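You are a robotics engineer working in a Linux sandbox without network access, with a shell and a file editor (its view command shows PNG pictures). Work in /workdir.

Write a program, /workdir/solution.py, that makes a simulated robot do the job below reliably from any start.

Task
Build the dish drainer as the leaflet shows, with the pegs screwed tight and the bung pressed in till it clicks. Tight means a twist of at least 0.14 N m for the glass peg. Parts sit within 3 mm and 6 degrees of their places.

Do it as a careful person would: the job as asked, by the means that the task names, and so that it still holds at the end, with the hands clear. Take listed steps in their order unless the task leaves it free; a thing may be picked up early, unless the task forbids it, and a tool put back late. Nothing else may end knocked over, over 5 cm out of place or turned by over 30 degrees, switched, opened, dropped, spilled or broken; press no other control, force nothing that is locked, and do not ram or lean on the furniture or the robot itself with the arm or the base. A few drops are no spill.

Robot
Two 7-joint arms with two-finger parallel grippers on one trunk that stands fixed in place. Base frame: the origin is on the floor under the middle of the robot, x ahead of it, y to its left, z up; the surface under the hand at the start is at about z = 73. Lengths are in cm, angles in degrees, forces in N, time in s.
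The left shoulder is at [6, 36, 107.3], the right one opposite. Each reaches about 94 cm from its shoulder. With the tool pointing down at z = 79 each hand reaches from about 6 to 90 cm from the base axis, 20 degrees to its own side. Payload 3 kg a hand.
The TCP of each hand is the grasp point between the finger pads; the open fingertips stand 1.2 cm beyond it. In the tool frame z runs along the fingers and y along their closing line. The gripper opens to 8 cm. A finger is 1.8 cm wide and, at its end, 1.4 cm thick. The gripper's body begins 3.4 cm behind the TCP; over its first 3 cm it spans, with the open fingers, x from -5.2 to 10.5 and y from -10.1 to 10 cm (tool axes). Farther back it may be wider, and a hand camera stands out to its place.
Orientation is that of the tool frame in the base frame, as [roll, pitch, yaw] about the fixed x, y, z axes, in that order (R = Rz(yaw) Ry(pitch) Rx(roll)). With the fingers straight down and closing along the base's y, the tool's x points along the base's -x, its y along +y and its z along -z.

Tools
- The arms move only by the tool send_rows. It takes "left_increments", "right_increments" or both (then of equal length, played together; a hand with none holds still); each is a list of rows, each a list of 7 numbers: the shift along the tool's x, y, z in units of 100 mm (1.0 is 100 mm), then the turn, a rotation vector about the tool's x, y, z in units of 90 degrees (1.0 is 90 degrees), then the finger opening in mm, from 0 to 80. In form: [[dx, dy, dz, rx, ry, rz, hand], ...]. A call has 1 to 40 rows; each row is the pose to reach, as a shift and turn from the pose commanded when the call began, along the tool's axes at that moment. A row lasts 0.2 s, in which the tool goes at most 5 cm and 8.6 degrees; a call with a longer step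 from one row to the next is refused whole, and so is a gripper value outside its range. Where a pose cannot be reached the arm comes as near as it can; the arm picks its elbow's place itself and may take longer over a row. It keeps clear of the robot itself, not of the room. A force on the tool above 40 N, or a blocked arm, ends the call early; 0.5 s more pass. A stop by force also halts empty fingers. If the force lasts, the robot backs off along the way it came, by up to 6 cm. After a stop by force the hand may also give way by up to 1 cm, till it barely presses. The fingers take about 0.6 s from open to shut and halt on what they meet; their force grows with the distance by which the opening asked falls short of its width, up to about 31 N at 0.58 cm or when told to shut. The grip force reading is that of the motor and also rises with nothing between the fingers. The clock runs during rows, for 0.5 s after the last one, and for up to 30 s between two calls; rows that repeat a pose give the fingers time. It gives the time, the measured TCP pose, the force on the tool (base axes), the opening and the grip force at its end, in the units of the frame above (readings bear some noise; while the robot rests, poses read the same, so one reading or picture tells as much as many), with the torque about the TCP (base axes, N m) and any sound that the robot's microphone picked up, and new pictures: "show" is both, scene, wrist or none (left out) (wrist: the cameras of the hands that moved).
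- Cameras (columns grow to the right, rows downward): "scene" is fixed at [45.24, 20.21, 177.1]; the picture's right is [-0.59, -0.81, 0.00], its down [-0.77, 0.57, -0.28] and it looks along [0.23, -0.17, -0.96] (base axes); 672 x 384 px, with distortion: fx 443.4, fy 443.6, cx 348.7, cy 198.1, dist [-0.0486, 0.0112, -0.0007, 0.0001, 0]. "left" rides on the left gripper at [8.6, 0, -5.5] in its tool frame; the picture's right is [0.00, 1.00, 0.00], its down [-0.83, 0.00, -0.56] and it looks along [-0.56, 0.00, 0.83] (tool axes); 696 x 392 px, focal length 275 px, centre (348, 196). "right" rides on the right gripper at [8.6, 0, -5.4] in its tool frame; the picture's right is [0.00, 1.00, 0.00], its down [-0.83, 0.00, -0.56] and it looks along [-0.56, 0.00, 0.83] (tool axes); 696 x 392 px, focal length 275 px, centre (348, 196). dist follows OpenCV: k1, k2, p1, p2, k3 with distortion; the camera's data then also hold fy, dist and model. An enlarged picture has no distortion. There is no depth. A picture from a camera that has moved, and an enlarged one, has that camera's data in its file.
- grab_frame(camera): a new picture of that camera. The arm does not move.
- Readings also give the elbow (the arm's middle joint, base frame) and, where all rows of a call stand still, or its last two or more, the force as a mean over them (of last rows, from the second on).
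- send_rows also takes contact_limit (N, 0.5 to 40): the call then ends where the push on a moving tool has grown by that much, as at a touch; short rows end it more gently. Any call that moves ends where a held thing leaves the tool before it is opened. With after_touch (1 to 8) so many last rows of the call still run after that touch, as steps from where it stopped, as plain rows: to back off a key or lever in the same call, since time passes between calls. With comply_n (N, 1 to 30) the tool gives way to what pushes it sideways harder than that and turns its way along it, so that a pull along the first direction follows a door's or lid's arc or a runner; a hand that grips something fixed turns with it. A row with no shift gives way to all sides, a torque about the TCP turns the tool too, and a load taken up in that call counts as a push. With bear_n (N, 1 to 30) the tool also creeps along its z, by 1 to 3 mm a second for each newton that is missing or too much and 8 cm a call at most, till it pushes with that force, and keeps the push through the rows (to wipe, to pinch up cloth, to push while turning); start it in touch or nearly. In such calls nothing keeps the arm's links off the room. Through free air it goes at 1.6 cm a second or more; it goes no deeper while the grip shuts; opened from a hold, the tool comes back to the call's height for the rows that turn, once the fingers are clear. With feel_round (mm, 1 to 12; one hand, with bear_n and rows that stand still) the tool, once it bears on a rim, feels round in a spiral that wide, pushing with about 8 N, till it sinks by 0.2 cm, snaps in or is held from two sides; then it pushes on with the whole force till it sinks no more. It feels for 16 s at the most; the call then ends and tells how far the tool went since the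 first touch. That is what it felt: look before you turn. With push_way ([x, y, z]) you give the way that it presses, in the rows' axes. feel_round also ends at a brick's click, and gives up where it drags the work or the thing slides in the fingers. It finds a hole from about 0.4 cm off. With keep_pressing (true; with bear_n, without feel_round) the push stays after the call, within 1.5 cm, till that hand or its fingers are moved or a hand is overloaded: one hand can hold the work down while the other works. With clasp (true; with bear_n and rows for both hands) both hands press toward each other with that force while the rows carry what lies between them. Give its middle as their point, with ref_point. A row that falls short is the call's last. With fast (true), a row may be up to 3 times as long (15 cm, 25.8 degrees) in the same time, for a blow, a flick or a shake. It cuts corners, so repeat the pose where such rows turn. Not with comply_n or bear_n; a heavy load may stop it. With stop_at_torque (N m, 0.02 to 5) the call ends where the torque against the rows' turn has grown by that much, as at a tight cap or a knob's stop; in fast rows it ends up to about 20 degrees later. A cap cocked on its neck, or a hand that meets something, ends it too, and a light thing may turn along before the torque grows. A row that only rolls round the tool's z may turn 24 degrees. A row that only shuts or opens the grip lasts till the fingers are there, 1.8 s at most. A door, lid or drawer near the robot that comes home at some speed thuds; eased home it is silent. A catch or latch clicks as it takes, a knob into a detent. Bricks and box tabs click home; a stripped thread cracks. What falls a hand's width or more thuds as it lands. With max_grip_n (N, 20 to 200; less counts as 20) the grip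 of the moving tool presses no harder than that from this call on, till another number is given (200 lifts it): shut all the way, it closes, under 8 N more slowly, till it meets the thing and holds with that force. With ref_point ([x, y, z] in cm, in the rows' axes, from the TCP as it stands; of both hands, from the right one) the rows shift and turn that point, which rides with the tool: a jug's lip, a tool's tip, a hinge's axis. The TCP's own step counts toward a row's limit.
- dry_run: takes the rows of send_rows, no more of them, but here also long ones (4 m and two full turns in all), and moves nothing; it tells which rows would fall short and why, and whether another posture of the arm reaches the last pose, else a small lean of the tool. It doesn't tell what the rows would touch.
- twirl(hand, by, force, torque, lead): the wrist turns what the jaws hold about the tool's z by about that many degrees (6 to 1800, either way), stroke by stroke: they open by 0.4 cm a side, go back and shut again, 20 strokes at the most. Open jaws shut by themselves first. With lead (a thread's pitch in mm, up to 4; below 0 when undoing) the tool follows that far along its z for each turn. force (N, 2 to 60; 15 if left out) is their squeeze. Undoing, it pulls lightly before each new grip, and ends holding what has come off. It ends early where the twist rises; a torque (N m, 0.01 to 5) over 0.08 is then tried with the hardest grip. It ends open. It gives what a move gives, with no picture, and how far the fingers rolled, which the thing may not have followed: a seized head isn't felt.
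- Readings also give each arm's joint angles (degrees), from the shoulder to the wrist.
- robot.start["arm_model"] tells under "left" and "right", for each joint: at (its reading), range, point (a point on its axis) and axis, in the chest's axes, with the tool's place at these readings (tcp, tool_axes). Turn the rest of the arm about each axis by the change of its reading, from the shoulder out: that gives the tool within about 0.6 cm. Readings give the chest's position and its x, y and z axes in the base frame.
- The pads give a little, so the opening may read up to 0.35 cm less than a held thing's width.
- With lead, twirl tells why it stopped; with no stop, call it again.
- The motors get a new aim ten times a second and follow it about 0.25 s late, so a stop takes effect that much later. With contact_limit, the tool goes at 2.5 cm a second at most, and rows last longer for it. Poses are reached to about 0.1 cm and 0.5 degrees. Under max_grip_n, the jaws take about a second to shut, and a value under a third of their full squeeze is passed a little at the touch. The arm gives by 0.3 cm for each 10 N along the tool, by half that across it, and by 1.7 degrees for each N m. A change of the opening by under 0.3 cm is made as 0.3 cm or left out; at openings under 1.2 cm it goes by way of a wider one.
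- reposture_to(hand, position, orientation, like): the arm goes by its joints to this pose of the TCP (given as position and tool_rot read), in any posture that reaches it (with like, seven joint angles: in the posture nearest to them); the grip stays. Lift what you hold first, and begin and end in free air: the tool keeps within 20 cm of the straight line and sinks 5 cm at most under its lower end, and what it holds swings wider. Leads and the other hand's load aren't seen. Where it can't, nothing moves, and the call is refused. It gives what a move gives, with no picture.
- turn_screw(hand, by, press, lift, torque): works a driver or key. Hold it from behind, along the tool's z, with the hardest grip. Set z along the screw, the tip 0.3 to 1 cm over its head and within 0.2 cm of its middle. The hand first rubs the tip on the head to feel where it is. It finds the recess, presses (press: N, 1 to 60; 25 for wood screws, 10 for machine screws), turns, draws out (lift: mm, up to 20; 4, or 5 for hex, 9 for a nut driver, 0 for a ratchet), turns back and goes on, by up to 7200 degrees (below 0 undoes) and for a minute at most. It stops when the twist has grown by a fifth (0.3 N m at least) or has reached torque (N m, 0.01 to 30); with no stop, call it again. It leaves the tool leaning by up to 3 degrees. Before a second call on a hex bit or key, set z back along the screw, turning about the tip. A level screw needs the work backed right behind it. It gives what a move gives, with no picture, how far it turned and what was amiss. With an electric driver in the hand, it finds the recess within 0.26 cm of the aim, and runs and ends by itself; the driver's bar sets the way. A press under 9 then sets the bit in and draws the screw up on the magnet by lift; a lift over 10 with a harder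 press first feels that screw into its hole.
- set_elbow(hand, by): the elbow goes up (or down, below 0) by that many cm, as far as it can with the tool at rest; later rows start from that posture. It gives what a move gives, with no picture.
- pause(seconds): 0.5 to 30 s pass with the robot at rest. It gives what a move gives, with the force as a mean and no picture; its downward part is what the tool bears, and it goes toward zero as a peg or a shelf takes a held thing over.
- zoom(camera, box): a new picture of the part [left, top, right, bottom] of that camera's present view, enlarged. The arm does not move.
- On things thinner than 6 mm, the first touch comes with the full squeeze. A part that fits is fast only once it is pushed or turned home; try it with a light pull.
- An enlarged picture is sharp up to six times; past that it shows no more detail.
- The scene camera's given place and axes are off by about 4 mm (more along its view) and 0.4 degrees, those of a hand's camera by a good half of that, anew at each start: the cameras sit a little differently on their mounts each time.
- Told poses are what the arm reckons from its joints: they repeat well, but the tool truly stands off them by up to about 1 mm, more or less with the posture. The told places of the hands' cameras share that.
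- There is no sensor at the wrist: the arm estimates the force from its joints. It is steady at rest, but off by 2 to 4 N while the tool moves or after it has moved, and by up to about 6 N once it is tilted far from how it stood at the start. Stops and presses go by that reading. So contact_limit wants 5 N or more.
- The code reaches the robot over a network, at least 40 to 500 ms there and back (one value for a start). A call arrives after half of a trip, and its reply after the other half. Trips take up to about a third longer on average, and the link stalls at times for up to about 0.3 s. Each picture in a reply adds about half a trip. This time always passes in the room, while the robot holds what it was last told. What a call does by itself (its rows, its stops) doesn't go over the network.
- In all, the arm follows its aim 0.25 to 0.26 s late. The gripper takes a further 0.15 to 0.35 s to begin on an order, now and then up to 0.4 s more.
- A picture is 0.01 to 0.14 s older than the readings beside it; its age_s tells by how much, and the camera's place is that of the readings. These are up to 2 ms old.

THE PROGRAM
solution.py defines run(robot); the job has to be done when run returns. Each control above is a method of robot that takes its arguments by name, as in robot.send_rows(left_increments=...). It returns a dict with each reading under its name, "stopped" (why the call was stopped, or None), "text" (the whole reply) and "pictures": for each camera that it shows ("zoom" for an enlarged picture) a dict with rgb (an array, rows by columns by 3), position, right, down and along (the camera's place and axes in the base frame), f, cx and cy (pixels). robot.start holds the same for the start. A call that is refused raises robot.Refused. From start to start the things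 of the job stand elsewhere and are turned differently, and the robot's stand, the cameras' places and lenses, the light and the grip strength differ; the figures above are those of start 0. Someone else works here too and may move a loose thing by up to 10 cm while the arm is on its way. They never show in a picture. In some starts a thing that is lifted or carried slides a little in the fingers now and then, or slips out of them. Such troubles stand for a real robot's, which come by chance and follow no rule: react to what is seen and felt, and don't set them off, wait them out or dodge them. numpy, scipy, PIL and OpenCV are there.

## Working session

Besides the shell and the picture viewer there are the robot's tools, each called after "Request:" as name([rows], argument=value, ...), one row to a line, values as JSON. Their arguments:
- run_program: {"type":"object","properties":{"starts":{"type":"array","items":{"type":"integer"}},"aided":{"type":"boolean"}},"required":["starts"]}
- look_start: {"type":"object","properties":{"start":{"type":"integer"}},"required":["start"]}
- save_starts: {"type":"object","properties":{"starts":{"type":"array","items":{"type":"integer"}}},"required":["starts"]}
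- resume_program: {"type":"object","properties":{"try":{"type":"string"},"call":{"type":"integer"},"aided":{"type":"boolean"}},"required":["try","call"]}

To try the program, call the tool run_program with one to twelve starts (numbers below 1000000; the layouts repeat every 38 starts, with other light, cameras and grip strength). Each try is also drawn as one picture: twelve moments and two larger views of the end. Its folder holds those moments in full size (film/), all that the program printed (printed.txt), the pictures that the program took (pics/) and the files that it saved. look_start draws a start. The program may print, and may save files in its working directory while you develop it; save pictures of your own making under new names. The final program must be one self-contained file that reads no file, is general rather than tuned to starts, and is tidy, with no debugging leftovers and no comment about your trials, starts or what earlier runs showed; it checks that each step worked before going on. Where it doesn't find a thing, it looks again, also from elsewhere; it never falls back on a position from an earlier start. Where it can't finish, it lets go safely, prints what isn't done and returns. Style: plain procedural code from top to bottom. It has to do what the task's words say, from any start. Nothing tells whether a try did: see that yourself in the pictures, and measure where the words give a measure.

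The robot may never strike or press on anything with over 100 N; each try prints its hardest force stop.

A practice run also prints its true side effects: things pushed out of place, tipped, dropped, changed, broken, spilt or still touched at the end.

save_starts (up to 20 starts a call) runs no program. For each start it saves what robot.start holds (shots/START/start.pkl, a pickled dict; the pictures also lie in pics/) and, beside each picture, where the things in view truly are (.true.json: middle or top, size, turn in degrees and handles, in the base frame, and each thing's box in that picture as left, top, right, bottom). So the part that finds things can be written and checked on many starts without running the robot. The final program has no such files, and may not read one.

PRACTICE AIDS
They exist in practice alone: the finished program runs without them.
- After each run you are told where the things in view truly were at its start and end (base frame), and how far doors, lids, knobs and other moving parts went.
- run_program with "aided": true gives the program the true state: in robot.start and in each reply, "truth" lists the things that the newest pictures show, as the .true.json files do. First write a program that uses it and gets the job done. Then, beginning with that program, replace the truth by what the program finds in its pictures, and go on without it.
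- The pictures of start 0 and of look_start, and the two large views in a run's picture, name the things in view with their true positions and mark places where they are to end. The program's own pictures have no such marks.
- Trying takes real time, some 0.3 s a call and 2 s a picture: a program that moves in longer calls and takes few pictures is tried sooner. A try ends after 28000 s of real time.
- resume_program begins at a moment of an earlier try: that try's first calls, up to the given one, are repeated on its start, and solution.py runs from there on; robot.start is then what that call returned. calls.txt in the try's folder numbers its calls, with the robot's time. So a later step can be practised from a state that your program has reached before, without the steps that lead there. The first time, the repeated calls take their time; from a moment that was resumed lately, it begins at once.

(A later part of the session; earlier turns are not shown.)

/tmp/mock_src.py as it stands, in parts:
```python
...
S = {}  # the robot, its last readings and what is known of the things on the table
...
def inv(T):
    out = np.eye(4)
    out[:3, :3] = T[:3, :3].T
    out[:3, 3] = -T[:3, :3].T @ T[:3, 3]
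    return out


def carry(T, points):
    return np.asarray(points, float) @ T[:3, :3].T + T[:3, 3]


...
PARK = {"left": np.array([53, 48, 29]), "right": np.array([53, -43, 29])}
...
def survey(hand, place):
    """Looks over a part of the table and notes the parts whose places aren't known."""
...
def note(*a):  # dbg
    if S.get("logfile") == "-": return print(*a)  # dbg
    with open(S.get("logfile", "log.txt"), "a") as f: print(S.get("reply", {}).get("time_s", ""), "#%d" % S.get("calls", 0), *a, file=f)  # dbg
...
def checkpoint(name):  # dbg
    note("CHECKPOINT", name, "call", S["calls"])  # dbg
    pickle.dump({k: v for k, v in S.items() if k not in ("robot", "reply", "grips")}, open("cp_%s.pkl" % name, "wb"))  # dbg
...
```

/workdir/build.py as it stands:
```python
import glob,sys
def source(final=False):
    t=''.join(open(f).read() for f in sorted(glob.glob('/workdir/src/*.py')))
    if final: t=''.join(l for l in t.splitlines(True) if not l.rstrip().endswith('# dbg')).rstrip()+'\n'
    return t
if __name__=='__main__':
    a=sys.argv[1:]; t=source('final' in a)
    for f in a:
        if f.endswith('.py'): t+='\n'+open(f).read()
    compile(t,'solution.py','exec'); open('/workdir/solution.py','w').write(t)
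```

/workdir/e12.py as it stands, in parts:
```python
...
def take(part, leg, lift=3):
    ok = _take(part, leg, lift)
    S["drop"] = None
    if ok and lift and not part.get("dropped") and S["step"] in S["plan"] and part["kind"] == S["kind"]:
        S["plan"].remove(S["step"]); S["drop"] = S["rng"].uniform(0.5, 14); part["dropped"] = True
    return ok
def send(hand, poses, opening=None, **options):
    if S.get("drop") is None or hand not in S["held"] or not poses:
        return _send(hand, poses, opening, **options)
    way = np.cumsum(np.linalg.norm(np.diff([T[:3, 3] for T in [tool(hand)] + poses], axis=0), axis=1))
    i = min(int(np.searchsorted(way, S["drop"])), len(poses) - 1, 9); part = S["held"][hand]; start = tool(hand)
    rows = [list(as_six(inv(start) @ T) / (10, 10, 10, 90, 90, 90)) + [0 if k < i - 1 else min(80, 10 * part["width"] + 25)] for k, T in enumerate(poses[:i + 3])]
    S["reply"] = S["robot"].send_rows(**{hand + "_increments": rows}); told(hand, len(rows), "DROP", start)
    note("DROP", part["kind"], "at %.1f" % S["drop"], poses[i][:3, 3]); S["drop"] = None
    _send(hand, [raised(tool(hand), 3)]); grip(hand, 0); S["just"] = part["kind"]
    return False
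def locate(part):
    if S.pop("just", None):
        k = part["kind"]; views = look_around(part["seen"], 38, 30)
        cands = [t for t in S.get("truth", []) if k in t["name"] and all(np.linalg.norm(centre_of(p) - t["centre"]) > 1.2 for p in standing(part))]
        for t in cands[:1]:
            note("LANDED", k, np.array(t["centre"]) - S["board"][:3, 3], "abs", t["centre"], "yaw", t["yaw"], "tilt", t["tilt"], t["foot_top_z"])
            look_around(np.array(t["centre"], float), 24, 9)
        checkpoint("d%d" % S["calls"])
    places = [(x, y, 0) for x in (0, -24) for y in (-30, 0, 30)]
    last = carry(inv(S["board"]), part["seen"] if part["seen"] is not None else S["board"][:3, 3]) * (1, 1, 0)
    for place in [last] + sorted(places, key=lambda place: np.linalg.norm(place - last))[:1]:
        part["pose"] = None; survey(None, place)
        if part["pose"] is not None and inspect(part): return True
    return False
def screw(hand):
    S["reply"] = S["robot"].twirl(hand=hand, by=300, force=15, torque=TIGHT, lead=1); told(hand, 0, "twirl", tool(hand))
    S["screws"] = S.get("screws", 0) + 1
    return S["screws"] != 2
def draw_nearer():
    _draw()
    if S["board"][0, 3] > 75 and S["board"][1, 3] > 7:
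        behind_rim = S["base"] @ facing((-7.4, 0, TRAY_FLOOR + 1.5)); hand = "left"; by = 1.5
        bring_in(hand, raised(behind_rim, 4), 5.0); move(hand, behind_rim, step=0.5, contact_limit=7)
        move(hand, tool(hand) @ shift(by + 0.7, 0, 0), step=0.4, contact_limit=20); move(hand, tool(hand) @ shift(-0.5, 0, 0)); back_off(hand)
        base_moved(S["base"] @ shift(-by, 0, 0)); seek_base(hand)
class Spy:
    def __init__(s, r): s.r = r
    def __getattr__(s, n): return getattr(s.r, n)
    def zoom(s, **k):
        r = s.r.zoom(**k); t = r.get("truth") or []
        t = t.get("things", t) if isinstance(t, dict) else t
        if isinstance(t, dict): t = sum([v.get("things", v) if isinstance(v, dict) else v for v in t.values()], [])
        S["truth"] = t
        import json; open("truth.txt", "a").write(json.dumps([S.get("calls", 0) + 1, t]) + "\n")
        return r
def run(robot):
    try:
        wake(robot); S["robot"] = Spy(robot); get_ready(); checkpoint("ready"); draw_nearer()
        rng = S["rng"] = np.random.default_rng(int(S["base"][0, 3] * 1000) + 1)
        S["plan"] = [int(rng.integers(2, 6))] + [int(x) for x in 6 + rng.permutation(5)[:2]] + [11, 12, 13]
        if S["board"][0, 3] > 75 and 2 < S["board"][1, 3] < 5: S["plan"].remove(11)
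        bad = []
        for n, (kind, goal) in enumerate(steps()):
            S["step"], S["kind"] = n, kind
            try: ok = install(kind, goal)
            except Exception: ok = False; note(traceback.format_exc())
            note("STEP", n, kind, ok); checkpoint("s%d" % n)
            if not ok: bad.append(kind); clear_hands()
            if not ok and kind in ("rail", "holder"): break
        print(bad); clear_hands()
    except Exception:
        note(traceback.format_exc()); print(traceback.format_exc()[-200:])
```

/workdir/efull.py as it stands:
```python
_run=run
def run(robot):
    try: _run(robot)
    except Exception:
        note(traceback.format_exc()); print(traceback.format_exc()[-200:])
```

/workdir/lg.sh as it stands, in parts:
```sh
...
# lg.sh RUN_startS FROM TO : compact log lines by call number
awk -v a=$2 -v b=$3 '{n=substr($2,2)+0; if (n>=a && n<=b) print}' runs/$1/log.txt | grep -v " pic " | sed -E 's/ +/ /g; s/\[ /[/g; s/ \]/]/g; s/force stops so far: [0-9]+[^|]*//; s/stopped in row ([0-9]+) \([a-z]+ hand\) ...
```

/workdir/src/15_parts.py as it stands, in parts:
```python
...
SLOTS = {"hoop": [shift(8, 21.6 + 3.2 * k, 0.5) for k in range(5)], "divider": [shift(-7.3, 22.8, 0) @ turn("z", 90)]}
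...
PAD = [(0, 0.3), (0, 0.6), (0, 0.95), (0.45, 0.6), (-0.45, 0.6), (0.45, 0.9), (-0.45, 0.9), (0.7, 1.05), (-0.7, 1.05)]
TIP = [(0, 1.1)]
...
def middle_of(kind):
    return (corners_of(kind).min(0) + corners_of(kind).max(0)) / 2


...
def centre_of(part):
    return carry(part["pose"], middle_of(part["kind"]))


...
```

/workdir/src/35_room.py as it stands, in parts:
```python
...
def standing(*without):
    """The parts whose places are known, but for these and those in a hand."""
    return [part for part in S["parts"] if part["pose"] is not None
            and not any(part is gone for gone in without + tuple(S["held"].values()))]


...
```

```bash
cd /workdir && python3 - <<'E'
t=open('e12.py').read()
a=t.index('def locate(part):'); b=t.index('def screw(hand):')
t=t[:a]+'''def locate(part):
    if S.pop("just", None): checkpoint("d%d" % S["calls"])
    S["located"] = S.get("located", 0) + 1
    if S["located"] > 14: return False
    places = [(x, y, 0) for x in (0, -24) for y in (-30, 0, 30)]
    last = carry(inv(S["board"]), part["seen"] if part["seen"] is not None else S["board"][:3, 3]) * (1, 1, 0)
    for place in [last] + sorted(places, key=lambda place: np.linalg.norm(place - last))[:2]:
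        part["pose"] = None; survey(None, place); truth_note(part["kind"])
        if part["pose"] is not None and inspect(part): return True
    return False
def truth_note(k):
    known = [centre_of(p) for p in standing() if p["fitted"]] + [carry(S["board"] @ T, middle_of(k)) for T in SLOTS.get(k, [])]
    note("TRUTH", k, [(t["centre"], t["yaw"], t["tilt"]) for t in S.get("truth", []) if k in t["name"] and (t["tilt"] > 6 or all(np.linalg.norm(c - t["centre"]) > 0.8 for c in known)) and (k != "peg" or t["tilt"] > 6)])
_inspect = inspect
def inspect(part):
    ok = _inspect(part); truth_note(part["kind"]); return ok
'''+t[b:]
a=t.index('def draw_nearer():'); b=t.index('class Spy')
t=t[:a]+t[b:]
t=t.replace('return S["screws"] != 2','return True').replace('by=300','by=100')
t=t.replace('S["drop"] = S["rng"].uniform(0.5, 14)','S["drop"] = S["rng"].uniform(*{"peg": (25, 48), "hoop": (11, 32), "divider": (12, 40)}[part["kind"]])')
t=t.replace('i = min(int(np.searchsorted(way, S["drop"])), len(poses) - 1, 9)','i = min(int(np.searchsorted(way, S["drop"])), max(len(poses) - 4, 0), 16)')
t=t.replace('''+ [int(x) for x in 6 + rng.permutation(5)[:2]] + [11, 12, 13]''','''+ [int(x) for x in 6 + rng.permutation(5)[:2]] + [13]''')
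t=t.replace('''        if S["board"][0, 3] > 75 and 2 < S["board"][1, 3] < 5: S["plan"].remove(11)\n''','')
t=t.replace('''            S["step"], S["kind"] = n, kind\n''','''            S["step"], S["kind"] = n, kind\n            if kind == "bung": continue\n''')
t=t.replace('* 1000) + 1)','* 1000) + 7)')
open('e13.py','w').write(t)
E
cat e13.py | sed -n 1,22p; python3 mock.py 5 e13.py; grep -E "DROP|STEP|Trace|Error" /tmp/mock/log.txt | sed -E 's/ +/ /g' | cut -c1-100 | tail -30
```

```text
# drop experiment: parts are let go on their way, to see where they land and whether they are recovered
DROPS = {"rail": 0, "peg": 1, "hoop": 2, "bung": 1, "holder": 1, "divider": 1}
NAMES = {"rail": "rail", "peg": "peg", "hoop": "hoop", "bung": "bung", "holder": "holder", "divider": "divider"}
_take, _send, _screw, _draw, _locate = take, send, screw, draw_nearer, locate
def take(part, leg, lift=3):
    ok = _take(part, leg, lift)
    S["drop"] = None
    if ok and lift and not part.get("dropped") and S["step"] in S["plan"] and part["kind"] == S["kind"]:
        S["plan"].remove(S["step"]); S["drop"] = S["rng"].uniform(*{"peg": (25, 48), "hoop": (11, 32), "divider": (12, 40)}[part["kind"]]); part["dropped"] = True
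    return ok
def send(hand, poses, opening=None, **options):
    if S.get("drop") is None or hand not in S["held"] or not poses:
        return _send(hand, poses, opening, **options)
    way = np.cumsum(np.linalg.norm(np.diff([T[:3, 3] for T in [tool(hand)] + poses], axis=0), axis=1))
    i = min(int(np.searchsorted(way, S["drop"])), max(len(poses) - 4, 0), 16); part = S["held"][hand]; start = tool(hand)
    rows = [list(as_six(inv(start) @ T) / (10, 10, 10, 90, 90, 90)) + [0 if k < i - 1 else min(80, 10 * part["width"] + 25)] for k, T in enumerate(poses[:i + 3])]
    S["reply"] = S["robot"].send_rows(**{hand + "_increments": rows}); told(hand, len(rows), "DROP", start)
    note("DROP", part["kind"], "at %.1f" % S["drop"], poses[i][:3, 3]); S["drop"] = None
    _send(hand, [raised(tool(hand), 3)]); grip(hand, 0); S["just"] = part["kind"]
    return False
def locate(part):
    if S.pop("just", None): checkpoint("d%d" % S["calls"])
[]
sim 681 s, calls 344, cpu 21 s strained rows: 0
61.9 #52 STEP 0 rail True
107.1 #80 STEP 1 rail True
176.3 #95 STEP 2 peg True
187.7 #102 r 14 [71.6 3. 95.2] y27 t0 e [ 4. 43. 10.7] [-0. -0. 27.3] F [0. 0. 0.] T [0. 0. 0.] w 4.
187.7 #102 DROP peg at 43.2 [70.8 -5.6 95.2]
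272.2 #131 STEP 3 peg True
341.0 #146 STEP 4 peg True
409.9 #160 STEP 5 peg True
423.6 #168 l 11 [67.39 -5.26 92.94] y0 t0 e [ -7.11 -33.16 7.01] [ 0. -0. 0.] F [0. 0. 0.] T [0. 0. 
423.6 #168 DROP hoop at 30.5 [69.17 3.03 92.94]
464.0 #199 STEP 6 hoop True
490.1 #216 STEP 7 hoop True
500.7 #223 l 9 [66.5 -3. 92.94] y0 t0 e [ -8. -24.5 7.01] [ 0. -0. 0.] F [0. 0. 0.] T [0. 0. 0.] w 3
500.7 #223 DROP hoop at 20.3 [69.17 5.17 92.94]
540.7 #254 STEP 8 hoop True
566.4 #271 STEP 9 hoop True
589.2 #287 STEP 10 hoop True
619.8 #305 STEP 12 holder True
635.4 #314 r 8 [63.7 0.84 97.9 ] y-0 t0 e [ 4.5 -15.46 10.7 ] [ 0. -0. 0.] F [0. 0. 0.] T [0. 0. 0.]
635.4 #314 DROP divider at 17.9 [61.45 8.57 97.9 ]
678.6 #343 STEP 13 divider True
```

```bash
cd /workdir
python3 build.py e13.py
```

```text
(no output)
```

Request:
run_program(starts=[0,1,2,5,6,7,9,11,14,15,16,18], aided=true)

```text
start 0: the program ran to its end; ended at 468 s after 258 calls; force stops 0; side effects: none; picture: runs/018_start0/film.png
truly, at the start (base frame, cm): beech rail middle [72.5, -22.7, 75.0], turned 0.0 degrees; beech rail middle [80.1, -30.2, 75.0], turned 5.0 degrees; plate hoop middle [79.5, 32.9, 78.8], turned -90.0 degrees; plate hoop middle [79.5, 29.7, 78.8], turned -90.0 degrees; plate hoop middle [79.5, 26.5, 78.8], turned -90.0 degrees; plate hoop middle [79.5, 23.3, 78.8], turned -90.0 degrees; plate hoop middle [79.5, 20.1, 78.8], turned -90.0 degrees; cutlery holder middle [61.3, 32.1, 78.5], turned -29.0 degrees; cutlery divider middle [64.2, 21.3, 79.2], turned -90.0 degrees; glass peg middle [61.0, -35.0, 78.3], turned 90.0 degrees; glass peg middle [66.8, -35.0, 78.3], turned 90.0 degrees; glass peg middle [72.6, -35.0, 78.3], turned 90.0 degrees; glass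 peg middle [78.4, -35.0, 78.3], turned 90.0 degrees; drain bung middle [75.4, -38.7, 75.1], turned 101.0 degrees; drainer base middle [71.5, -1.5, 76.2], turned -90.0 degrees; grey parts board middle [72.5, -1.5, 74.8], turned -90.0 degrees
truly, at the end (base frame, cm): beech rail middle [76.9, 2.8, 76.6], turned 90.0 degrees; beech rail middle [65.9, 2.8, 76.6], turned 90.0 degrees; plate hoop middle [76.8, 16.5, 75.8], turned -58.0 degrees; plate hoop middle [79.5, 29.7, 78.8], turned -90.0 degrees; plate hoop middle [79.5, 26.5, 78.8], turned -90.0 degrees; plate hoop middle [79.5, 23.3, 78.8], turned -90.0 degrees; plate hoop middle [79.5, 20.3, 78.8], turned -90.0 degrees; cutlery holder middle [74.1, -12.7, 79.1], turned -89.0 degrees; cutlery divider middle [74.6, -6.5, 79.7], turned -104.0 degrees; glass peg middle [76.9, 13.1, 82.3], turned 53.0 degrees; glass peg middle [76.9, -7.5, 82.3], turned 7.0 degrees; glass peg middle [65.9, -7.5, 82.3], turned 20.0 degrees; glass peg middle [65.9, 13.1, 82.3], turned 29.0 degrees; drain bung middle [75.4, -38.7, 75.1], turned 101.0 degrees; palm brush middle [68.0, 72.5, 77.4], turned 90.0 degrees
['hoop', 'hoop', 'hoop', 'hoop', 'hoop', 'divider']

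start 1: the program ran to its end; ended at 719 s after 371 calls; force stops 0; side effects: none; picture: runs/018_start1/film.png
truly, at the start (base frame, cm): beech rail middle [72.5, -22.7, 75.0], turned 0.0 degrees; beech rail middle [77.2, -28.3, 75.0], turned -2.0 degrees; plate hoop middle [79.5, 32.9, 78.8], turned -90.0 degrees; plate hoop middle [79.5, 29.7, 78.8], turned -90.0 degrees; plate hoop middle [79.5, 26.5, 78.8], turned -90.0 degrees; plate hoop middle [79.5, 23.3, 78.8], turned -90.0 degrees; plate hoop middle [79.5, 20.1, 78.8], turned -90.0 degrees; cutlery holder middle [64.0, 34.8, 78.5], turned 124.0 degrees; cutlery divider middle [64.2, 21.3, 79.2], turned -90.0 degrees; glass peg middle [61.0, -35.0, 78.3], turned 90.0 degrees; glass peg middle [66.8, -35.0, 78.3], turned 90.0 degrees; glass peg middle [72.6, -35.0, 78.3], turned 90.0 degrees; glass peg middle [78.4, -35.0, 78.3], turned 90.0 degrees; drain bung middle [88.5, -37.4, 74.2], turned 30.0 degrees; drainer base middle [71.5, -1.5, 76.2], turned -90.0 degrees; grey parts board middle [72.5, -1.5, 74.8], turned -90.0 degrees
truly, at the end (base frame, cm): beech rail middle [76.8, 1.9, 76.6], turned -90.0 degrees; beech rail middle [65.8, 1.9, 76.6], turned 90.0 degrees; plate hoop middle [71.3, -4.4, 80.6], turned -90.0 degrees; plate hoop middle [46.5, -1.5, 78.3], turned -90.0 degrees; plate hoop middle [71.3, 5.2, 80.6], turned -90.0 degrees; plate hoop middle [71.3, 1.9, 80.6], turned -90.0 degrees; plate hoop middle [71.3, -1.3, 80.6], turned -90.0 degrees; cutlery holder middle [46.5, -1.5, 77.5], turned -1.0 degrees; cutlery divider middle [64.1, 21.3, 79.2], turned -90.0 degrees; glass peg middle [65.8, 12.2, 82.3], turned 37.0 degrees; glass peg middle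 [65.9, -8.4, 82.3], turned 24.0 degrees; glass peg middle [76.9, -8.4, 82.3], turned 3.0 degrees; glass peg middle [76.8, 12.2, 82.3], turned 50.0 degrees; drain bung middle [88.5, -37.4, 74.2], turned 30.0 degrees
['hoop', 'holder']

start 2: the program ran to its end; ended at 736 s after 360 calls; force stops 0; side effects: none; picture: runs/018_start2/film.png
truly, at the start (base frame, cm): beech rail middle [77.5, -17.7, 75.0], turned 0.0 degrees; beech rail middle [77.5, -23.5, 75.0], turned 0.0 degrees; plate hoop middle [84.5, 37.9, 78.8], turned -90.0 degrees; plate hoop middle [84.5, 34.7, 78.8], turned -90.0 degrees; plate hoop middle [84.5, 31.5, 78.8], turned -90.0 degrees; plate hoop middle [84.5, 28.3, 78.8], turned -90.0 degrees; plate hoop middle [84.5, 25.1, 78.8], turned -90.0 degrees; cutlery holder middle [70.2, 38.6, 78.5], turned 152.0 degrees; cutlery divider middle [69.2, 26.3, 79.2], turned -90.0 degrees; glass peg middle [66.0, -30.0, 78.3], turned 90.0 degrees; glass peg middle [71.8, -30.0, 78.3], turned 90.0 degrees; glass peg middle [77.6, -30.0, 78.3], turned 90.0 degrees; glass peg middle [83.4, -30.0, 78.3], turned 90.0 degrees; drain bung middle [92.0, -30.6, 75.1], turned -76.0 degrees; bottle pump middle [65.0, 77.0, 79.6], turned 0.0 degrees
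truly, at the end (base frame, cm): beech rail middle [77.9, 6.9, 76.6], turned 90.0 degrees; beech rail middle [66.9, 7.0, 76.6], turned 90.0 degrees; plate hoop middle [72.4, 0.6, 80.6], turned -90.0 degrees; plate hoop middle [72.4, 3.8, 80.6], turned -90.0 degrees; plate hoop middle [72.4, 6.6, 80.6], turned -90.0 degrees; plate hoop middle [84.5, 28.3, 78.8], turned -90.0 degrees; plate hoop middle [75.1, 10.6, 76.4], turned -67.0 degrees; cutlery holder middle [75.2, -8.5, 79.1], turned 90.0 degrees; cutlery divider middle [73.8, 10.8, 76.6], turned 90.0 degrees; glass peg middle [77.8, 17.3, 82.3], turned 119.0 degrees; glass peg middle [66.9, -3.4, 82.3], turned 19.0 degrees; glass peg middle [77.9, -3.3, 82.3], turned 15.0 degrees; glass peg middle [66.8, 17.2, 82.3], turned 44.0 degrees; drain bung middle [92.0, -30.6, 75.1], turned -76.0 degrees; bottle pump middle [65.0, 77.0, 79.6], turned 0.0 degrees; palm brush middle [73.0, 77.5, 77.4], turned 90.0 degrees
['hoop', 'hoop', 'divider']

start 5: the program ran to its end; ended at 545 s after 307 calls; force stops 0; side effects: none; picture: runs/018_start5/film.png
truly, at the start (base frame, cm): beech rail middle [67.5, -27.7, 75.0], turned 0.0 degrees; beech rail middle [67.5, -33.5, 75.0], turned 0.0 degrees; plate hoop middle [74.5, 27.9, 78.8], turned -90.0 degrees; plate hoop middle [74.5, 24.7, 78.8], turned -90.0 degrees; plate hoop middle [74.5, 21.5, 78.8], turned -90.0 degrees; plate hoop middle [74.5, 18.3, 78.8], turned -90.0 degrees; plate hoop middle [74.5, 15.1, 78.8], turned -90.0 degrees; cutlery holder middle [62.4, 32.8, 78.3], turned 155.0 degrees; cutlery divider middle [59.2, 16.3, 79.2], turned -90.0 degrees; glass peg middle [56.0, -40.0, 78.3], turned 90.0 degrees; glass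 peg middle [61.8, -40.0, 78.3], turned 90.0 degrees; glass peg middle [67.6, -40.0, 78.3], turned 90.0 degrees; glass peg middle [73.4, -40.0, 78.3], turned 90.0 degrees; drain bung middle [83.4, -39.9, 74.2], turned 109.0 degrees; bottle pump middle [55.1, 67.0, 79.6], turned 0.0 degrees; palm brush middle [63.0, 67.5, 77.4], turned 90.0 degrees
truly, at the end (base frame, cm): beech rail middle [71.6, -3.1, 76.6], turned 90.0 degrees; beech rail middle [60.6, -3.1, 76.6], turned 90.0 degrees; plate hoop middle [66.1, -9.5, 80.6], turned -90.0 degrees; plate hoop middle [72.3, 9.4, 76.0], turned -5.0 degrees; plate hoop middle [74.5, 21.5, 78.8], turned -90.0 degrees; plate hoop middle [74.5, 18.3, 78.8], turned -90.0 degrees; plate hoop middle [74.5, 15.1, 78.8], turned -90.0 degrees; cutlery holder middle [69.0, -18.6, 79.1], turned 91.0 degrees; cutlery divider middle [67.8, 1.3, 76.7], turned -90.0 degrees; glass peg middle [60.7, -13.4, 82.3], turned 7.0 degrees; glass peg middle [71.6, 7.2, 82.3], turned 22.0 degrees; glass peg middle [71.7, -13.4, 82.3], turned 10.0 degrees; glass peg middle [72.4, -5.5, 78.5], turned -155.0 degrees; drain bung middle [83.4, -39.9, 74.2], turned 109.0 degrees; bottle pump middle [55.1, 67.0, 79.6], turned 0.0 degrees; palm brush middle [63.0, 67.5, 77.4], turned 90.0 degrees
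['peg', 'hoop', 'hoop', 'hoop', 'hoop', 'divider']

start 6: the program ran to its end; ended at 680 s after 358 calls; force stops 0; side effects: none; picture: runs/018_start6/film.png
truly, at the start (base frame, cm): beech rail middle [67.5, -17.7, 75.0], turned 0.0 degrees; beech rail middle [67.5, -23.5, 75.0], turned 0.0 degrees; plate hoop middle [74.5, 37.9, 78.8], turned -90.0 degrees; plate hoop middle [74.5, 34.7, 78.8], turned -90.0 degrees; plate hoop middle [74.5, 31.5, 78.8], turned -90.0 degrees; plate hoop middle [74.5, 28.3, 78.8], turned -90.0 degrees; plate hoop middle [74.5, 25.1, 78.8], turned -90.0 degrees; cutlery holder middle [55.1, 36.3, 78.5], turned 63.0 degrees; cutlery divider middle [59.2, 26.3, 79.2], turned -90.0 degrees; glass peg middle [56.0, -30.0, 78.3], turned 90.0 degrees; glass peg middle [61.8, -30.0, 78.3], turned 90.0 degrees; glass peg middle [67.6, -30.0, 78.3], turned 90.0 degrees; glass peg middle [73.4, -30.0, 78.3], turned 90.0 degrees; drain bung middle [84.4, -22.6, 74.2], turned -94.0 degrees; drainer base middle [66.5, 3.5, 76.2], turned -90.0 degrees; grey parts board middle [67.5, 3.5, 74.8], turned -90.0 degrees
truly, at the end (base frame, cm): beech rail middle [71.9, 6.8, 76.6], turned 89.0 degrees; beech rail middle [60.9, 7.0, 76.6], turned 89.0 degrees; plate hoop middle [69.5, 34.9, 75.6], turned -77.0 degrees; plate hoop middle [66.2, 0.5, 80.6], turned -91.0 degrees; plate hoop middle [66.4, 6.6, 80.6], turned -91.0 degrees; plate hoop middle [68.5, 10.6, 76.5], turned -76.0 degrees; plate hoop middle [66.3, 3.7, 80.6], turned -91.0 degrees; cutlery holder middle [68.9, -8.6, 79.1], turned -91.0 degrees; cutlery divider middle [66.8, 15.2, 76.5], turned -108.0 degrees; glass peg middle [61.1, 17.3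, 82.3], turned 23.0 degrees; glass peg middle [60.7, -3.3, 82.3], turned 14.0 degrees; glass peg middle [71.7, -3.5, 82.3], turned 10.0 degrees; glass peg middle [72.1, 17.1, 82.3], turned 82.0 degrees; drain bung middle [84.4, -22.6, 74.2], turned -94.0 degrees
['hoop', 'hoop', 'divider']

start 7: the program ran to its end; ended at 735 s after 430 calls; force stops 0; side effects: none; picture: runs/018_start7/film.png
truly, at the start (base frame, cm): beech rail middle [60.6, -16.8, 75.0], turned -179.0 degrees; beech rail middle [67.5, -23.5, 75.0], turned 0.0 degrees; plate hoop middle [74.5, 37.9, 78.8], turned -90.0 degrees; plate hoop middle [74.5, 34.7, 78.8], turned -90.0 degrees; plate hoop middle [74.5, 31.5, 78.8], turned -90.0 degrees; plate hoop middle [74.5, 28.3, 78.8], turned -90.0 degrees; plate hoop middle [74.5, 25.1, 78.8], turned -90.0 degrees; cutlery holder middle [56.7, 38.0, 78.5], turned 89.0 degrees; cutlery divider middle [59.2, 26.3, 79.2], turned -90.0 degrees; glass peg middle [56.0, -30.0, 78.3], turned 90.0 degrees; glass peg middle [61.8, -30.0, 78.3], turned 90.0 degrees; glass peg middle [67.6, -30.0, 78.3], turned 90.0 degrees; glass peg middle [73.4, -30.0, 78.3], turned 90.0 degrees; drain bung middle [82.1, -25.0, 75.1], turned 26.0 degrees; drainer base middle [66.5, 3.5, 76.2], turned -90.0 degrees; grey parts board middle [67.5, 3.5, 74.8], turned -90.0 degrees
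truly, at the end (base frame, cm): beech rail middle [71.7, 7.6, 76.6], turned -90.0 degrees; beech rail middle [60.7, 7.6, 76.6], turned 90.0 degrees; plate hoop middle [66.1, 1.2, 80.6], turned -90.0 degrees; plate hoop middle [72.4, 25.5, 76.6], turned -70.0 degrees; plate hoop middle [68.0, 6.1, 76.9], turned -2.0 degrees; plate hoop middle [74.5, 28.5, 78.8], turned -90.0 degrees; plate hoop middle [74.5, 25.2, 78.8], turned -90.0 degrees; cutlery holder middle [68.9, -7.8, 79.1], turned 90.0 degrees; cutlery divider middle [61.8, 30.6, 76.4], turned -78.0 degrees; glass peg middle [71.8, 17.9, 82.3], turned 43.0 degrees; glass peg middle [60.8, 18.0, 82.3], turned 27.0 degrees; glass peg middle [60.6, -2.6, 82.3], turned -3.0 degrees; glass peg middle [71.6, -2.7, 82.3], turned 15.0 degrees; drain bung middle [82.1, -25.0, 75.1], turned 26.0 degrees
['hoop', 'hoop', 'hoop', 'hoop', 'divider']

start 9: the program ran to its end; ended at 921 s after 511 calls; force stops 0; side effects: none; picture: runs/018_start9/film.png
truly, at the start (base frame, cm): beech rail middle [77.5, -12.7, 75.0], turned 0.0 degrees; beech rail middle [77.5, -18.5, 75.0], turned 0.0 degrees; plate hoop middle [84.5, 42.9, 78.8], turned -90.0 degrees; plate hoop middle [84.5, 39.7, 78.8], turned -90.0 degrees; plate hoop middle [84.5, 36.5, 78.8], turned -90.0 degrees; plate hoop middle [84.5, 33.3, 78.8], turned -90.0 degrees; plate hoop middle [84.5, 30.1, 78.8], turned -90.0 degrees; cutlery holder middle [65.0, 45.5, 78.5], turned 10.0 degrees; cutlery divider middle [69.2, 31.3, 79.2], turned -90.0 degrees; glass peg middle [66.0, -25.0, 78.3], turned 90.0 degrees; glass peg middle [71.8, -25.0, 78.3], turned 90.0 degrees; glass peg middle [77.6, -25.0, 78.3], turned 90.0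 degrees; glass peg middle [83.4, -25.0, 78.3], turned 90.0 degrees; drain bung middle [64.5, -29.1, 75.1], turned -125.0 degrees; drainer base middle [76.5, 8.5, 76.2], turned -90.0 degrees; grey parts board middle [77.5, 8.5, 74.8], turned -90.0 degrees
truly, at the end (base frame, cm): beech rail middle [77.9, 11.8, 76.6], turned 90.0 degrees; beech rail middle [66.8, 11.9, 76.6], turned 90.0 degrees; plate hoop middle [84.5, 42.9, 78.8], turned -90.0 degrees; plate hoop middle [72.3, 8.7, 80.6], turned -91.0 degrees; plate hoop middle [75.0, 12.9, 76.5], turned -85.0 degrees; plate hoop middle [51.6, 8.7, 78.3], turned -92.0 degrees; plate hoop middle [72.2, 5.5, 80.6], turned -91.0 degrees; cutlery holder middle [51.6, 8.8, 77.5], turned 2.0 degrees; cutlery divider middle [69.2, 31.3, 79.2], turned -90.0 degrees; glass peg middle [77.8, 1.6, 82.3], turned 29.0 degrees; glass peg middle [78.0, 22.2, 82.3], turned 39.0 degrees; glass peg middle [75.9, 14.4, 75.5], turned 180.0 degrees; glass peg middle [83.4, -25.0, 78.3], turned 90.0 degrees; drain bung middle [64.5, -29.1, 75.1], turned -125.0 degrees; bottle pump middle [65.0, 82.0, 79.6], turned 0.0 degrees; palm brush middle [73.0, 82.5, 77.4], turned 90.0 degrees
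['peg', 'peg', 'hoop', 'hoop', 'hoop', 'holder']

start 11: the program ran to its end; ended at 1115 s after 596 calls; force stops 0; side effects: none; picture: runs/018_start11/film.png
truly, at the start (base frame, cm): beech rail middle [72.5, -17.7, 75.0], turned 0.0 degrees; beech rail middle [72.5, -23.5, 75.0], turned 0.0 degrees; plate hoop middle [79.5, 37.9, 78.8], turned -90.0 degrees; plate hoop middle [79.5, 34.7, 78.8], turned -90.0 degrees; plate hoop middle [79.5, 31.5, 78.8], turned -90.0 degrees; plate hoop middle [79.5, 28.3, 78.8], turned -90.0 degrees; plate hoop middle [79.5, 25.1, 78.8], turned -90.0 degrees; cutlery holder middle [55.5, 37.7, 78.1], turned -178.0 degrees; cutlery divider middle [64.2, 26.3, 79.2], turned -90.0 degrees; glass peg middle [61.0, -30.0, 78.3], turned 90.0 degrees; glass peg middle [66.8, -30.0, 78.3], turned 90.0 degrees; glass peg middle [72.6, -30.0, 78.3], turned 90.0 degrees; glass peg middle [78.4, -30.0, 78.3], turned 90.0 degrees; drain bung middle [55.0, -32.4, 74.2], turned -89.0 degrees; drainer base middle [71.5, 3.5, 76.2], turned -90.0 degrees; grey parts board middle [72.5, 3.5, 74.8], turned -90.0 degrees
truly, at the end (base frame, cm): beech rail middle [75.9, 8.2, 76.6], turned 91.0 degrees; beech rail middle [64.9, 8.0, 76.6], turned 91.0 degrees; plate hoop middle [70.5, 1.3, 80.6], turned -89.0 degrees; plate hoop middle [72.6, 21.0, 76.0], turned -80.0 degrees; plate hoop middle [74.3, 27.1, 78.4], turned -67.0 degrees; plate hoop middle [78.6, 29.1, 78.8], turned -89.0 degrees; plate hoop middle [78.7, 25.7, 78.8], turned -89.0 degrees; cutlery holder middle [73.4, -7.4, 79.1], turned -88.0 degrees; cutlery divider middle [66.1, 23.9, 78.1], turned 136.0 degrees; glass peg middle [75.8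, 18.5, 82.3], turned 43.0 degrees; glass peg middle [64.8, 18.3, 82.3], turned 52.0 degrees; glass peg middle [76.0, -2.1, 82.3], turned 152.0 degrees; glass peg middle [65.0, -2.3, 82.3], turned 20.0 degrees; drain bung middle [55.0, -32.4, 74.2], turned -89.0 degrees; bottle pump middle [60.0, 77.0, 79.6], turned 0.0 degrees; palm brush middle [68.0, 77.5, 77.4], turned 90.0 degrees
['hoop', 'hoop', 'hoop', 'hoop', 'divider']

start 14: the program ran to its end; ended at 574 s after 305 calls; force stops 0; side effects: none; picture: runs/018_start14/film.png
truly, at the start (base frame, cm): beech rail middle [77.5, -22.7, 75.0], turned 0.0 degrees; beech rail middle [77.5, -28.5, 75.0], turned 0.0 degrees; plate hoop middle [84.5, 32.9, 78.8], turned -90.0 degrees; plate hoop middle [84.5, 29.7, 78.8], turned -90.0 degrees; plate hoop middle [84.5, 26.5, 78.8], turned -90.0 degrees; plate hoop middle [84.5, 23.3, 78.8], turned -90.0 degrees; plate hoop middle [84.5, 20.1, 78.8], turned -90.0 degrees; cutlery holder middle [63.2, 29.6, 78.5], turned -1.0 degrees; cutlery divider middle [69.2, 21.3, 79.2], turned -90.0 degrees; glass peg middle [66.0, -35.0, 78.3], turned 90.0 degrees; glass peg middle [71.8, -35.0, 78.3], turned 90.0 degrees; glass peg middle [77.6, -35.0, 78.3], turned 90.0 degrees; glass peg middle [83.4, -35.0, 78.3], turned 90.0 degrees; drain bung middle [91.9, -27.0, 75.1], turned 73.0 degrees; bottle pump middle [65.1, 72.0, 79.6], turned 0.0 degrees; palm brush middle [73.0, 72.5, 77.4], turned 90.0 degrees
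truly, at the end (base frame, cm): beech rail middle [79.4, 2.2, 76.6], turned 90.0 degrees; beech rail middle [68.4, 2.2, 76.6], turned 90.0 degrees; plate hoop middle [73.8, -4.2, 80.6], turned -90.0 degrees; plate hoop middle [73.9, -1.0, 80.6], turned -91.0 degrees; plate hoop middle [75.7, 3.1, 76.9], turned -15.0 degrees; plate hoop middle [84.5, 23.3, 78.8], turned -90.0 degrees; plate hoop middle [84.5, 20.1, 78.8], turned -90.0 degrees; cutlery holder middle [76.6, -13.2, 79.1], turned 90.0 degrees; cutlery divider middle [74.9, 4.4, 74.8], turned 169.0 degrees; glass peg middle [79.5, 12.5, 82.3], turned 34.0 degrees; glass peg middle [68.4, -8.1, 82.3], turned 15.0 degrees; glass peg middle [79.4, -8.1, 82.3], turned -4.0 degrees; glass peg middle [68.5, 12.5, 82.3], turned 8.0 degrees; drain bung middle [91.9, -27.0, 75.1], turned 73.0 degrees; bottle pump middle [65.1, 72.0, 79.6], turned 0.0 degrees; palm brush middle [73.0, 72.5, 77.4], turned 90.0 degrees
['hoop', 'hoop', 'hoop', 'divider']

start 15: the program ran to its end; ended at 726 s after 366 calls; force stops 0; side effects: none; picture: runs/018_start15/film.png
truly, at the start (base frame, cm): beech rail middle [77.5, -27.7, 75.0], turned 0.0 degrees; beech rail middle [77.5, -33.5, 75.0], turned 0.0 degrees; plate hoop middle [84.5, 27.9, 78.8], turned -90.0 degrees; plate hoop middle [84.5, 24.7, 78.8], turned -90.0 degrees; plate hoop middle [84.5, 21.5, 78.8], turned -90.0 degrees; plate hoop middle [84.5, 18.3, 78.8], turned -90.0 degrees; plate hoop middle [84.5, 15.1, 78.8], turned -90.0 degrees; cutlery holder middle [61.1, 30.0, 78.3], turned -159.0 degrees; cutlery divider middle [69.2, 16.3, 79.2], turned -90.0 degrees; glass peg middle [66.0, -40.0, 78.3], turned 90.0 degrees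; glass peg middle [71.8, -40.0, 78.3], turned 90.0 degrees; glass peg middle [77.6, -40.0, 78.3], turned 90.0 degrees; glass peg middle [83.4, -40.0, 78.3], turned 90.0 degrees; drain bung middle [78.0, -47.0, 74.2], turned 1.0 degrees; bottle pump middle [65.1, 67.0, 79.6], turned 0.0 degrees; palm brush middle [73.0, 67.5, 77.4], turned 90.0 degrees
truly, at the end (base frame, cm): beech rail middle [79.6, -2.6, 76.6], turned 89.0 degrees; beech rail middle [68.7, -2.5, 76.6], turned 89.0 degrees; plate hoop middle [74.0, -8.6, 80.6], turned -91.0 degrees; plate hoop middle [74.2, -6.1, 80.6], turned -91.0 degrees; plate hoop middle [91.5, 17.6, 75.8], turned -8.0 degrees; plate hoop middle [74.2, -2.2, 80.6], turned -91.0 degrees; plate hoop middle [76.6, 1.4, 76.5], turned -80.0 degrees; cutlery holder middle [76.7, -18.0, 79.1], turned -90.0 degrees; cutlery divider middle [71.8, -9.2, 78.7], turned -104.0 degrees; glass peg middle [79.7, 7.7, 82.3], turned 69.0 degrees; glass peg middle [68.5, -12.8, 82.3], turned 4.0 degrees; glass peg middle [79.5, -12.9, 82.3], turned 4.0 degrees; glass peg middle [68.7, 7.8, 82.3], turned 21.0 degrees; drain bung middle [78.0, -47.0, 74.2], turned 1.0 degrees; bottle pump middle [65.1, 67.0, 79.6], turned 0.0 degrees; palm brush middle [73.0, 67.5, 77.4], turned 90.0 degrees
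['hoop', 'hoop', 'divider']

start 16: the program ran to its end; ended at 571 s after 293 calls; force stops 0; side effects: none; picture: runs/018_start16/film.png
truly, at the start (base frame, cm): beech rail middle [67.5, -27.7, 75.0], turned 0.0 degrees; beech rail middle [67.5, -33.5, 75.0], turned 0.0 degrees; plate hoop middle [74.5, 27.9, 78.8], turned -90.0 degrees; plate hoop middle [74.5, 24.7, 78.8], turned -90.0 degrees; plate hoop middle [74.5, 21.5, 78.8], turned -90.0 degrees; plate hoop middle [74.5, 18.3, 78.8], turned -90.0 degrees; plate hoop middle [74.5, 15.1, 78.8], turned -90.0 degrees; cutlery holder middle [63.1, 33.0, 78.3], turned 160.0 degrees; cutlery divider middle [59.2, 16.3, 79.2], turned -90.0 degrees; glass peg middle [56.0, -40.0, 78.3], turned 90.0 degrees; glass peg middle [61.8, -40.0, 78.3], turned 90.0 degrees; glass peg middle [67.6, -40.0, 78.3], turned 90.0 degrees; glass peg middle [73.4, -40.0, 78.3], turned 90.0 degrees; drain bung middle [78.3, -43.9, 75.1], turned -95.0 degrees; drainer base middle [66.5, -6.5, 76.2], turned -90.0 degrees; grey parts board middle [67.5, -6.5, 74.8], turned -90.0 degrees
truly, at the end (base frame, cm): beech rail middle [72.2, -2.6, 76.6], turned 90.0 degrees; beech rail middle [61.2, -2.5, 76.6], turned 89.0 degrees; plate hoop middle [66.6, -8.9, 80.6], turned -91.0 degrees; plate hoop middle [66.7, -6.1, 80.6], turned -91.0 degrees; plate hoop middle [66.7, -2.9, 80.6], turned -91.0 degrees; plate hoop middle [69.2, 1.0, 76.4], turned -74.0 degrees; plate hoop middle [74.5, 15.1, 78.8], turned -90.0 degrees; cutlery holder middle [69.4, -18.0, 79.1], turned 90.0 degrees; cutlery divider middle [79.4, -5.1, 75.1], turned -91.0 degrees; glass peg middle [61.3, 7.8, 82.3], turned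 35.0 degrees; glass peg middle [61.1, -12.8, 82.3], turned 27.0 degrees; glass peg middle [72.3, 7.7, 82.3], turned 27.0 degrees; glass peg middle [72.1, -12.9, 82.3], turned 0.0 degrees; drain bung middle [78.3, -43.9, 75.1], turned -95.0 degrees
['hoop', 'hoop', 'divider']

start 18: the program ran to its end; ended at 526 s after 265 calls; force stops 0; side effects: none; picture: runs/018_start18/film.png
truly, at the start (base frame, cm): beech rail middle [67.5, -27.7, 75.0], turned 0.0 degrees; beech rail middle [67.5, -33.5, 75.0], turned 0.0 degrees; plate hoop middle [74.5, 27.9, 78.8], turned -90.0 degrees; plate hoop middle [74.5, 24.7, 78.8], turned -90.0 degrees; plate hoop middle [74.5, 21.5, 78.8], turned -90.0 degrees; plate hoop middle [74.5, 18.3, 78.8], turned -90.0 degrees; plate hoop middle [74.5, 15.1, 78.8], turned -90.0 degrees; cutlery holder middle [55.3, 26.0, 78.5], turned -113.0 degrees; cutlery divider middle [59.2, 16.3, 79.2], turned -90.0 degrees; glass peg middle [56.0, -40.0, 78.3], turned 90.0 degrees; glass peg middle [61.8, -40.0, 78.3], turned 90.0 degrees; glass peg middle [67.6, -40.0, 78.3], turned 90.0 degrees; glass peg middle [73.4, -40.0, 78.3], turned 90.0 degrees; drain bung middle [74.6, -47.0, 74.2], turned 0.0 degrees; grey parts board middle [67.5, -6.5, 74.8], turned -90.0 degrees; drainer base middle [66.5, -6.5, 76.2], turned -90.0 degrees
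truly, at the end (base frame, cm): beech rail middle [71.6, -2.8, 76.6], turned 89.0 degrees; beech rail middle [60.6, -2.6, 76.6], turned 89.0 degrees; plate hoop middle [66.0, -9.0, 80.6], turned -91.0 degrees; plate hoop middle [68.4, -1.6, 76.5], turned -82.0 degrees; plate hoop middle [74.5, 21.5, 78.8], turned -90.0 degrees; plate hoop middle [74.5, 18.3, 78.8], turned -90.0 degrees; plate hoop middle [74.5, 15.1, 78.8], turned -90.0 degrees; cutlery holder middle [68.7, -18.2, 79.1], turned 90.0 degrees; cutlery divider middle [66.1, 2.1, 74.8], turned -164.0 degrees; glass peg middle [60.8, 7.7, 82.3], turned 35.0 degrees; glass peg middle [60.5, -12.9, 82.3], turned 28.0 degrees; glass peg middle [71.5, -13.1, 82.3], turned 5.0 degrees; glass peg middle [71.8, 7.5, 82.3], turned 25.0 degrees; drain bung middle [74.6, -47.0, 74.2], turned 0.0 degrees
['hoop', 'hoop', 'hoop', 'hoop', 'divider']
```

```bash
cd /workdir
cat > ev2.sh <<'E'
#!/bin/bash
# ev2.sh RUN_startS FROM TO : recovery events
awk -v a=$2 -v b=$3 '{n=substr($2,2)+0; if (n>=a && n<=b) print}' runs/$1/log.txt | grep -E "DROP [a-z]|TRUTH|find |leg |take |drag|clear way|STEP|Error|LOST|in hand" | grep -v " 0.90$" | sed -E 's/ +/ /g; s/\[ /[/g; s/ \]/]/g; s/-0\. /0 /g; s/0\.([ ]|\])/0\1/g; s/, /,/g' | cut -d' ' -f2- | cut -c1-${4:-125}
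E
chmod +x ev2.sh; for s in 1; do n=$(grep -m1 "DROP hoop" runs/018_start$s/log.txt | cut -d' ' -f2 | tr -d '#'); ./ev2.sh 018_start$s $n 999 | grep -v "in hand" | tail -32; done
```

```text
#223 leg hoop left 5.0 True [79.49 20.1 83.05 0 0 0 0.04] [71.3 -1.33 84.73 0 0 0 0.03]
#225 take hoop left q0.96 [-0.02 0.06 -0.02 0.53 0.07 0.04] [79.47 20.17 74.5]
#240 STEP 7 hoop True
#240 leg hoop left 18.3 True [81.52 23.3 83.02 0 7.5 0 -0.03] [73.35 1.87 84.72 0 7.5 0 0.01]
#242 take hoop left q0.99 [-0.07 -0.06 0 -0.59 0.04 -0.02] [79.55 23.36 74.49]
#255 STEP 8 hoop True
#255 drag hoop 0.5231780195006261 left [0 3. 0]
#266 find hoop 1.38 [76.18 29.25 75.54] [-0.21 0.93 0.31] yaw -167.4
#266 TRUTH hoop [([76.2,29.2,75.6],-78.0,72)]
#266 leg hoop left 4.2 True [79.49 26.48 83.02 0 0 0 0.18] [71.35 5.06 84.71 0 0 0 0.03]
#268 take hoop left q0.92 [-0.01 0.02 -0.01 -0.05 0 -0.19] [79.5 26.46 74.48]
#281 STEP 9 hoop True
#281 leg holder left 4.8 True [63.94 34.83 82.37 0 0 0 33.96] [46.48 -1.49 81.37 0 0 0 -89.99]
#283 take holder left q0.62 [0.16 -0.01 0.02 0.12 -0.68 0.17] [64.08 34.91 73.99]
#293 leg hoop left 13.6 True [75.7 32.67 77.79 13.95 18.59 0 15.03] [46.76 -1.49 83.28 0 15. 0 0.01]
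#295 take hoop left q0.86 [0.02 0 -0.02 -0.13 -0.3 -0.27] [77.05 25.28 74.22]
#313 TRUTH hoop [([46.6,-2.6,78.5],-90.0,17)]
#320 TRUTH hoop [([46.6,-0.9,78.4],-90.0,10)]
#327 TRUTH hoop [([46.6,-1.5,78.3],-90.0,0)]
#333 TRUTH hoop [([46.6,-1.5,78.3],-90.0,0)]
#333 STEP 10 hoop False
#334 leg holder right 5.8 True [46.48 -1.49 81.37 0 0 0 90.01] [74.13 -13.62 82.98 0 0 0 -0.03]
#336 take holder right q0.81 [-0.12 0.06 0 -0.28 -0.1 -0.53] [46.42 -1.61 72.96]
#346 find hoop 1.08 [46.46 -1.55 78.17] [0 0 1.] yaw -0.2
#346 find holder 1.20 [46.42 -1.45 77.14] [-0.05 -1. 0] yaw -96.3
#346 TRUTH holder [([46.5,-1.5,77.5],-1.0,0)]
#352 TRUTH holder [([46.5,-1.5,77.5],-1.0,0)]
#358 find holder 1.12 [46.86 -1.45 77.14] [-0.15 -0.99 0] yaw -142.3
#358 TRUTH holder [([46.5,-1.5,77.5],-1.0,0)]
#364 TRUTH holder [([46.5,-1.5,77.5],-1.0,0)]
#370 TRUTH holder [([46.5,-1.5,77.5],-1.0,0)]
#370 STEP 12 holder False
```

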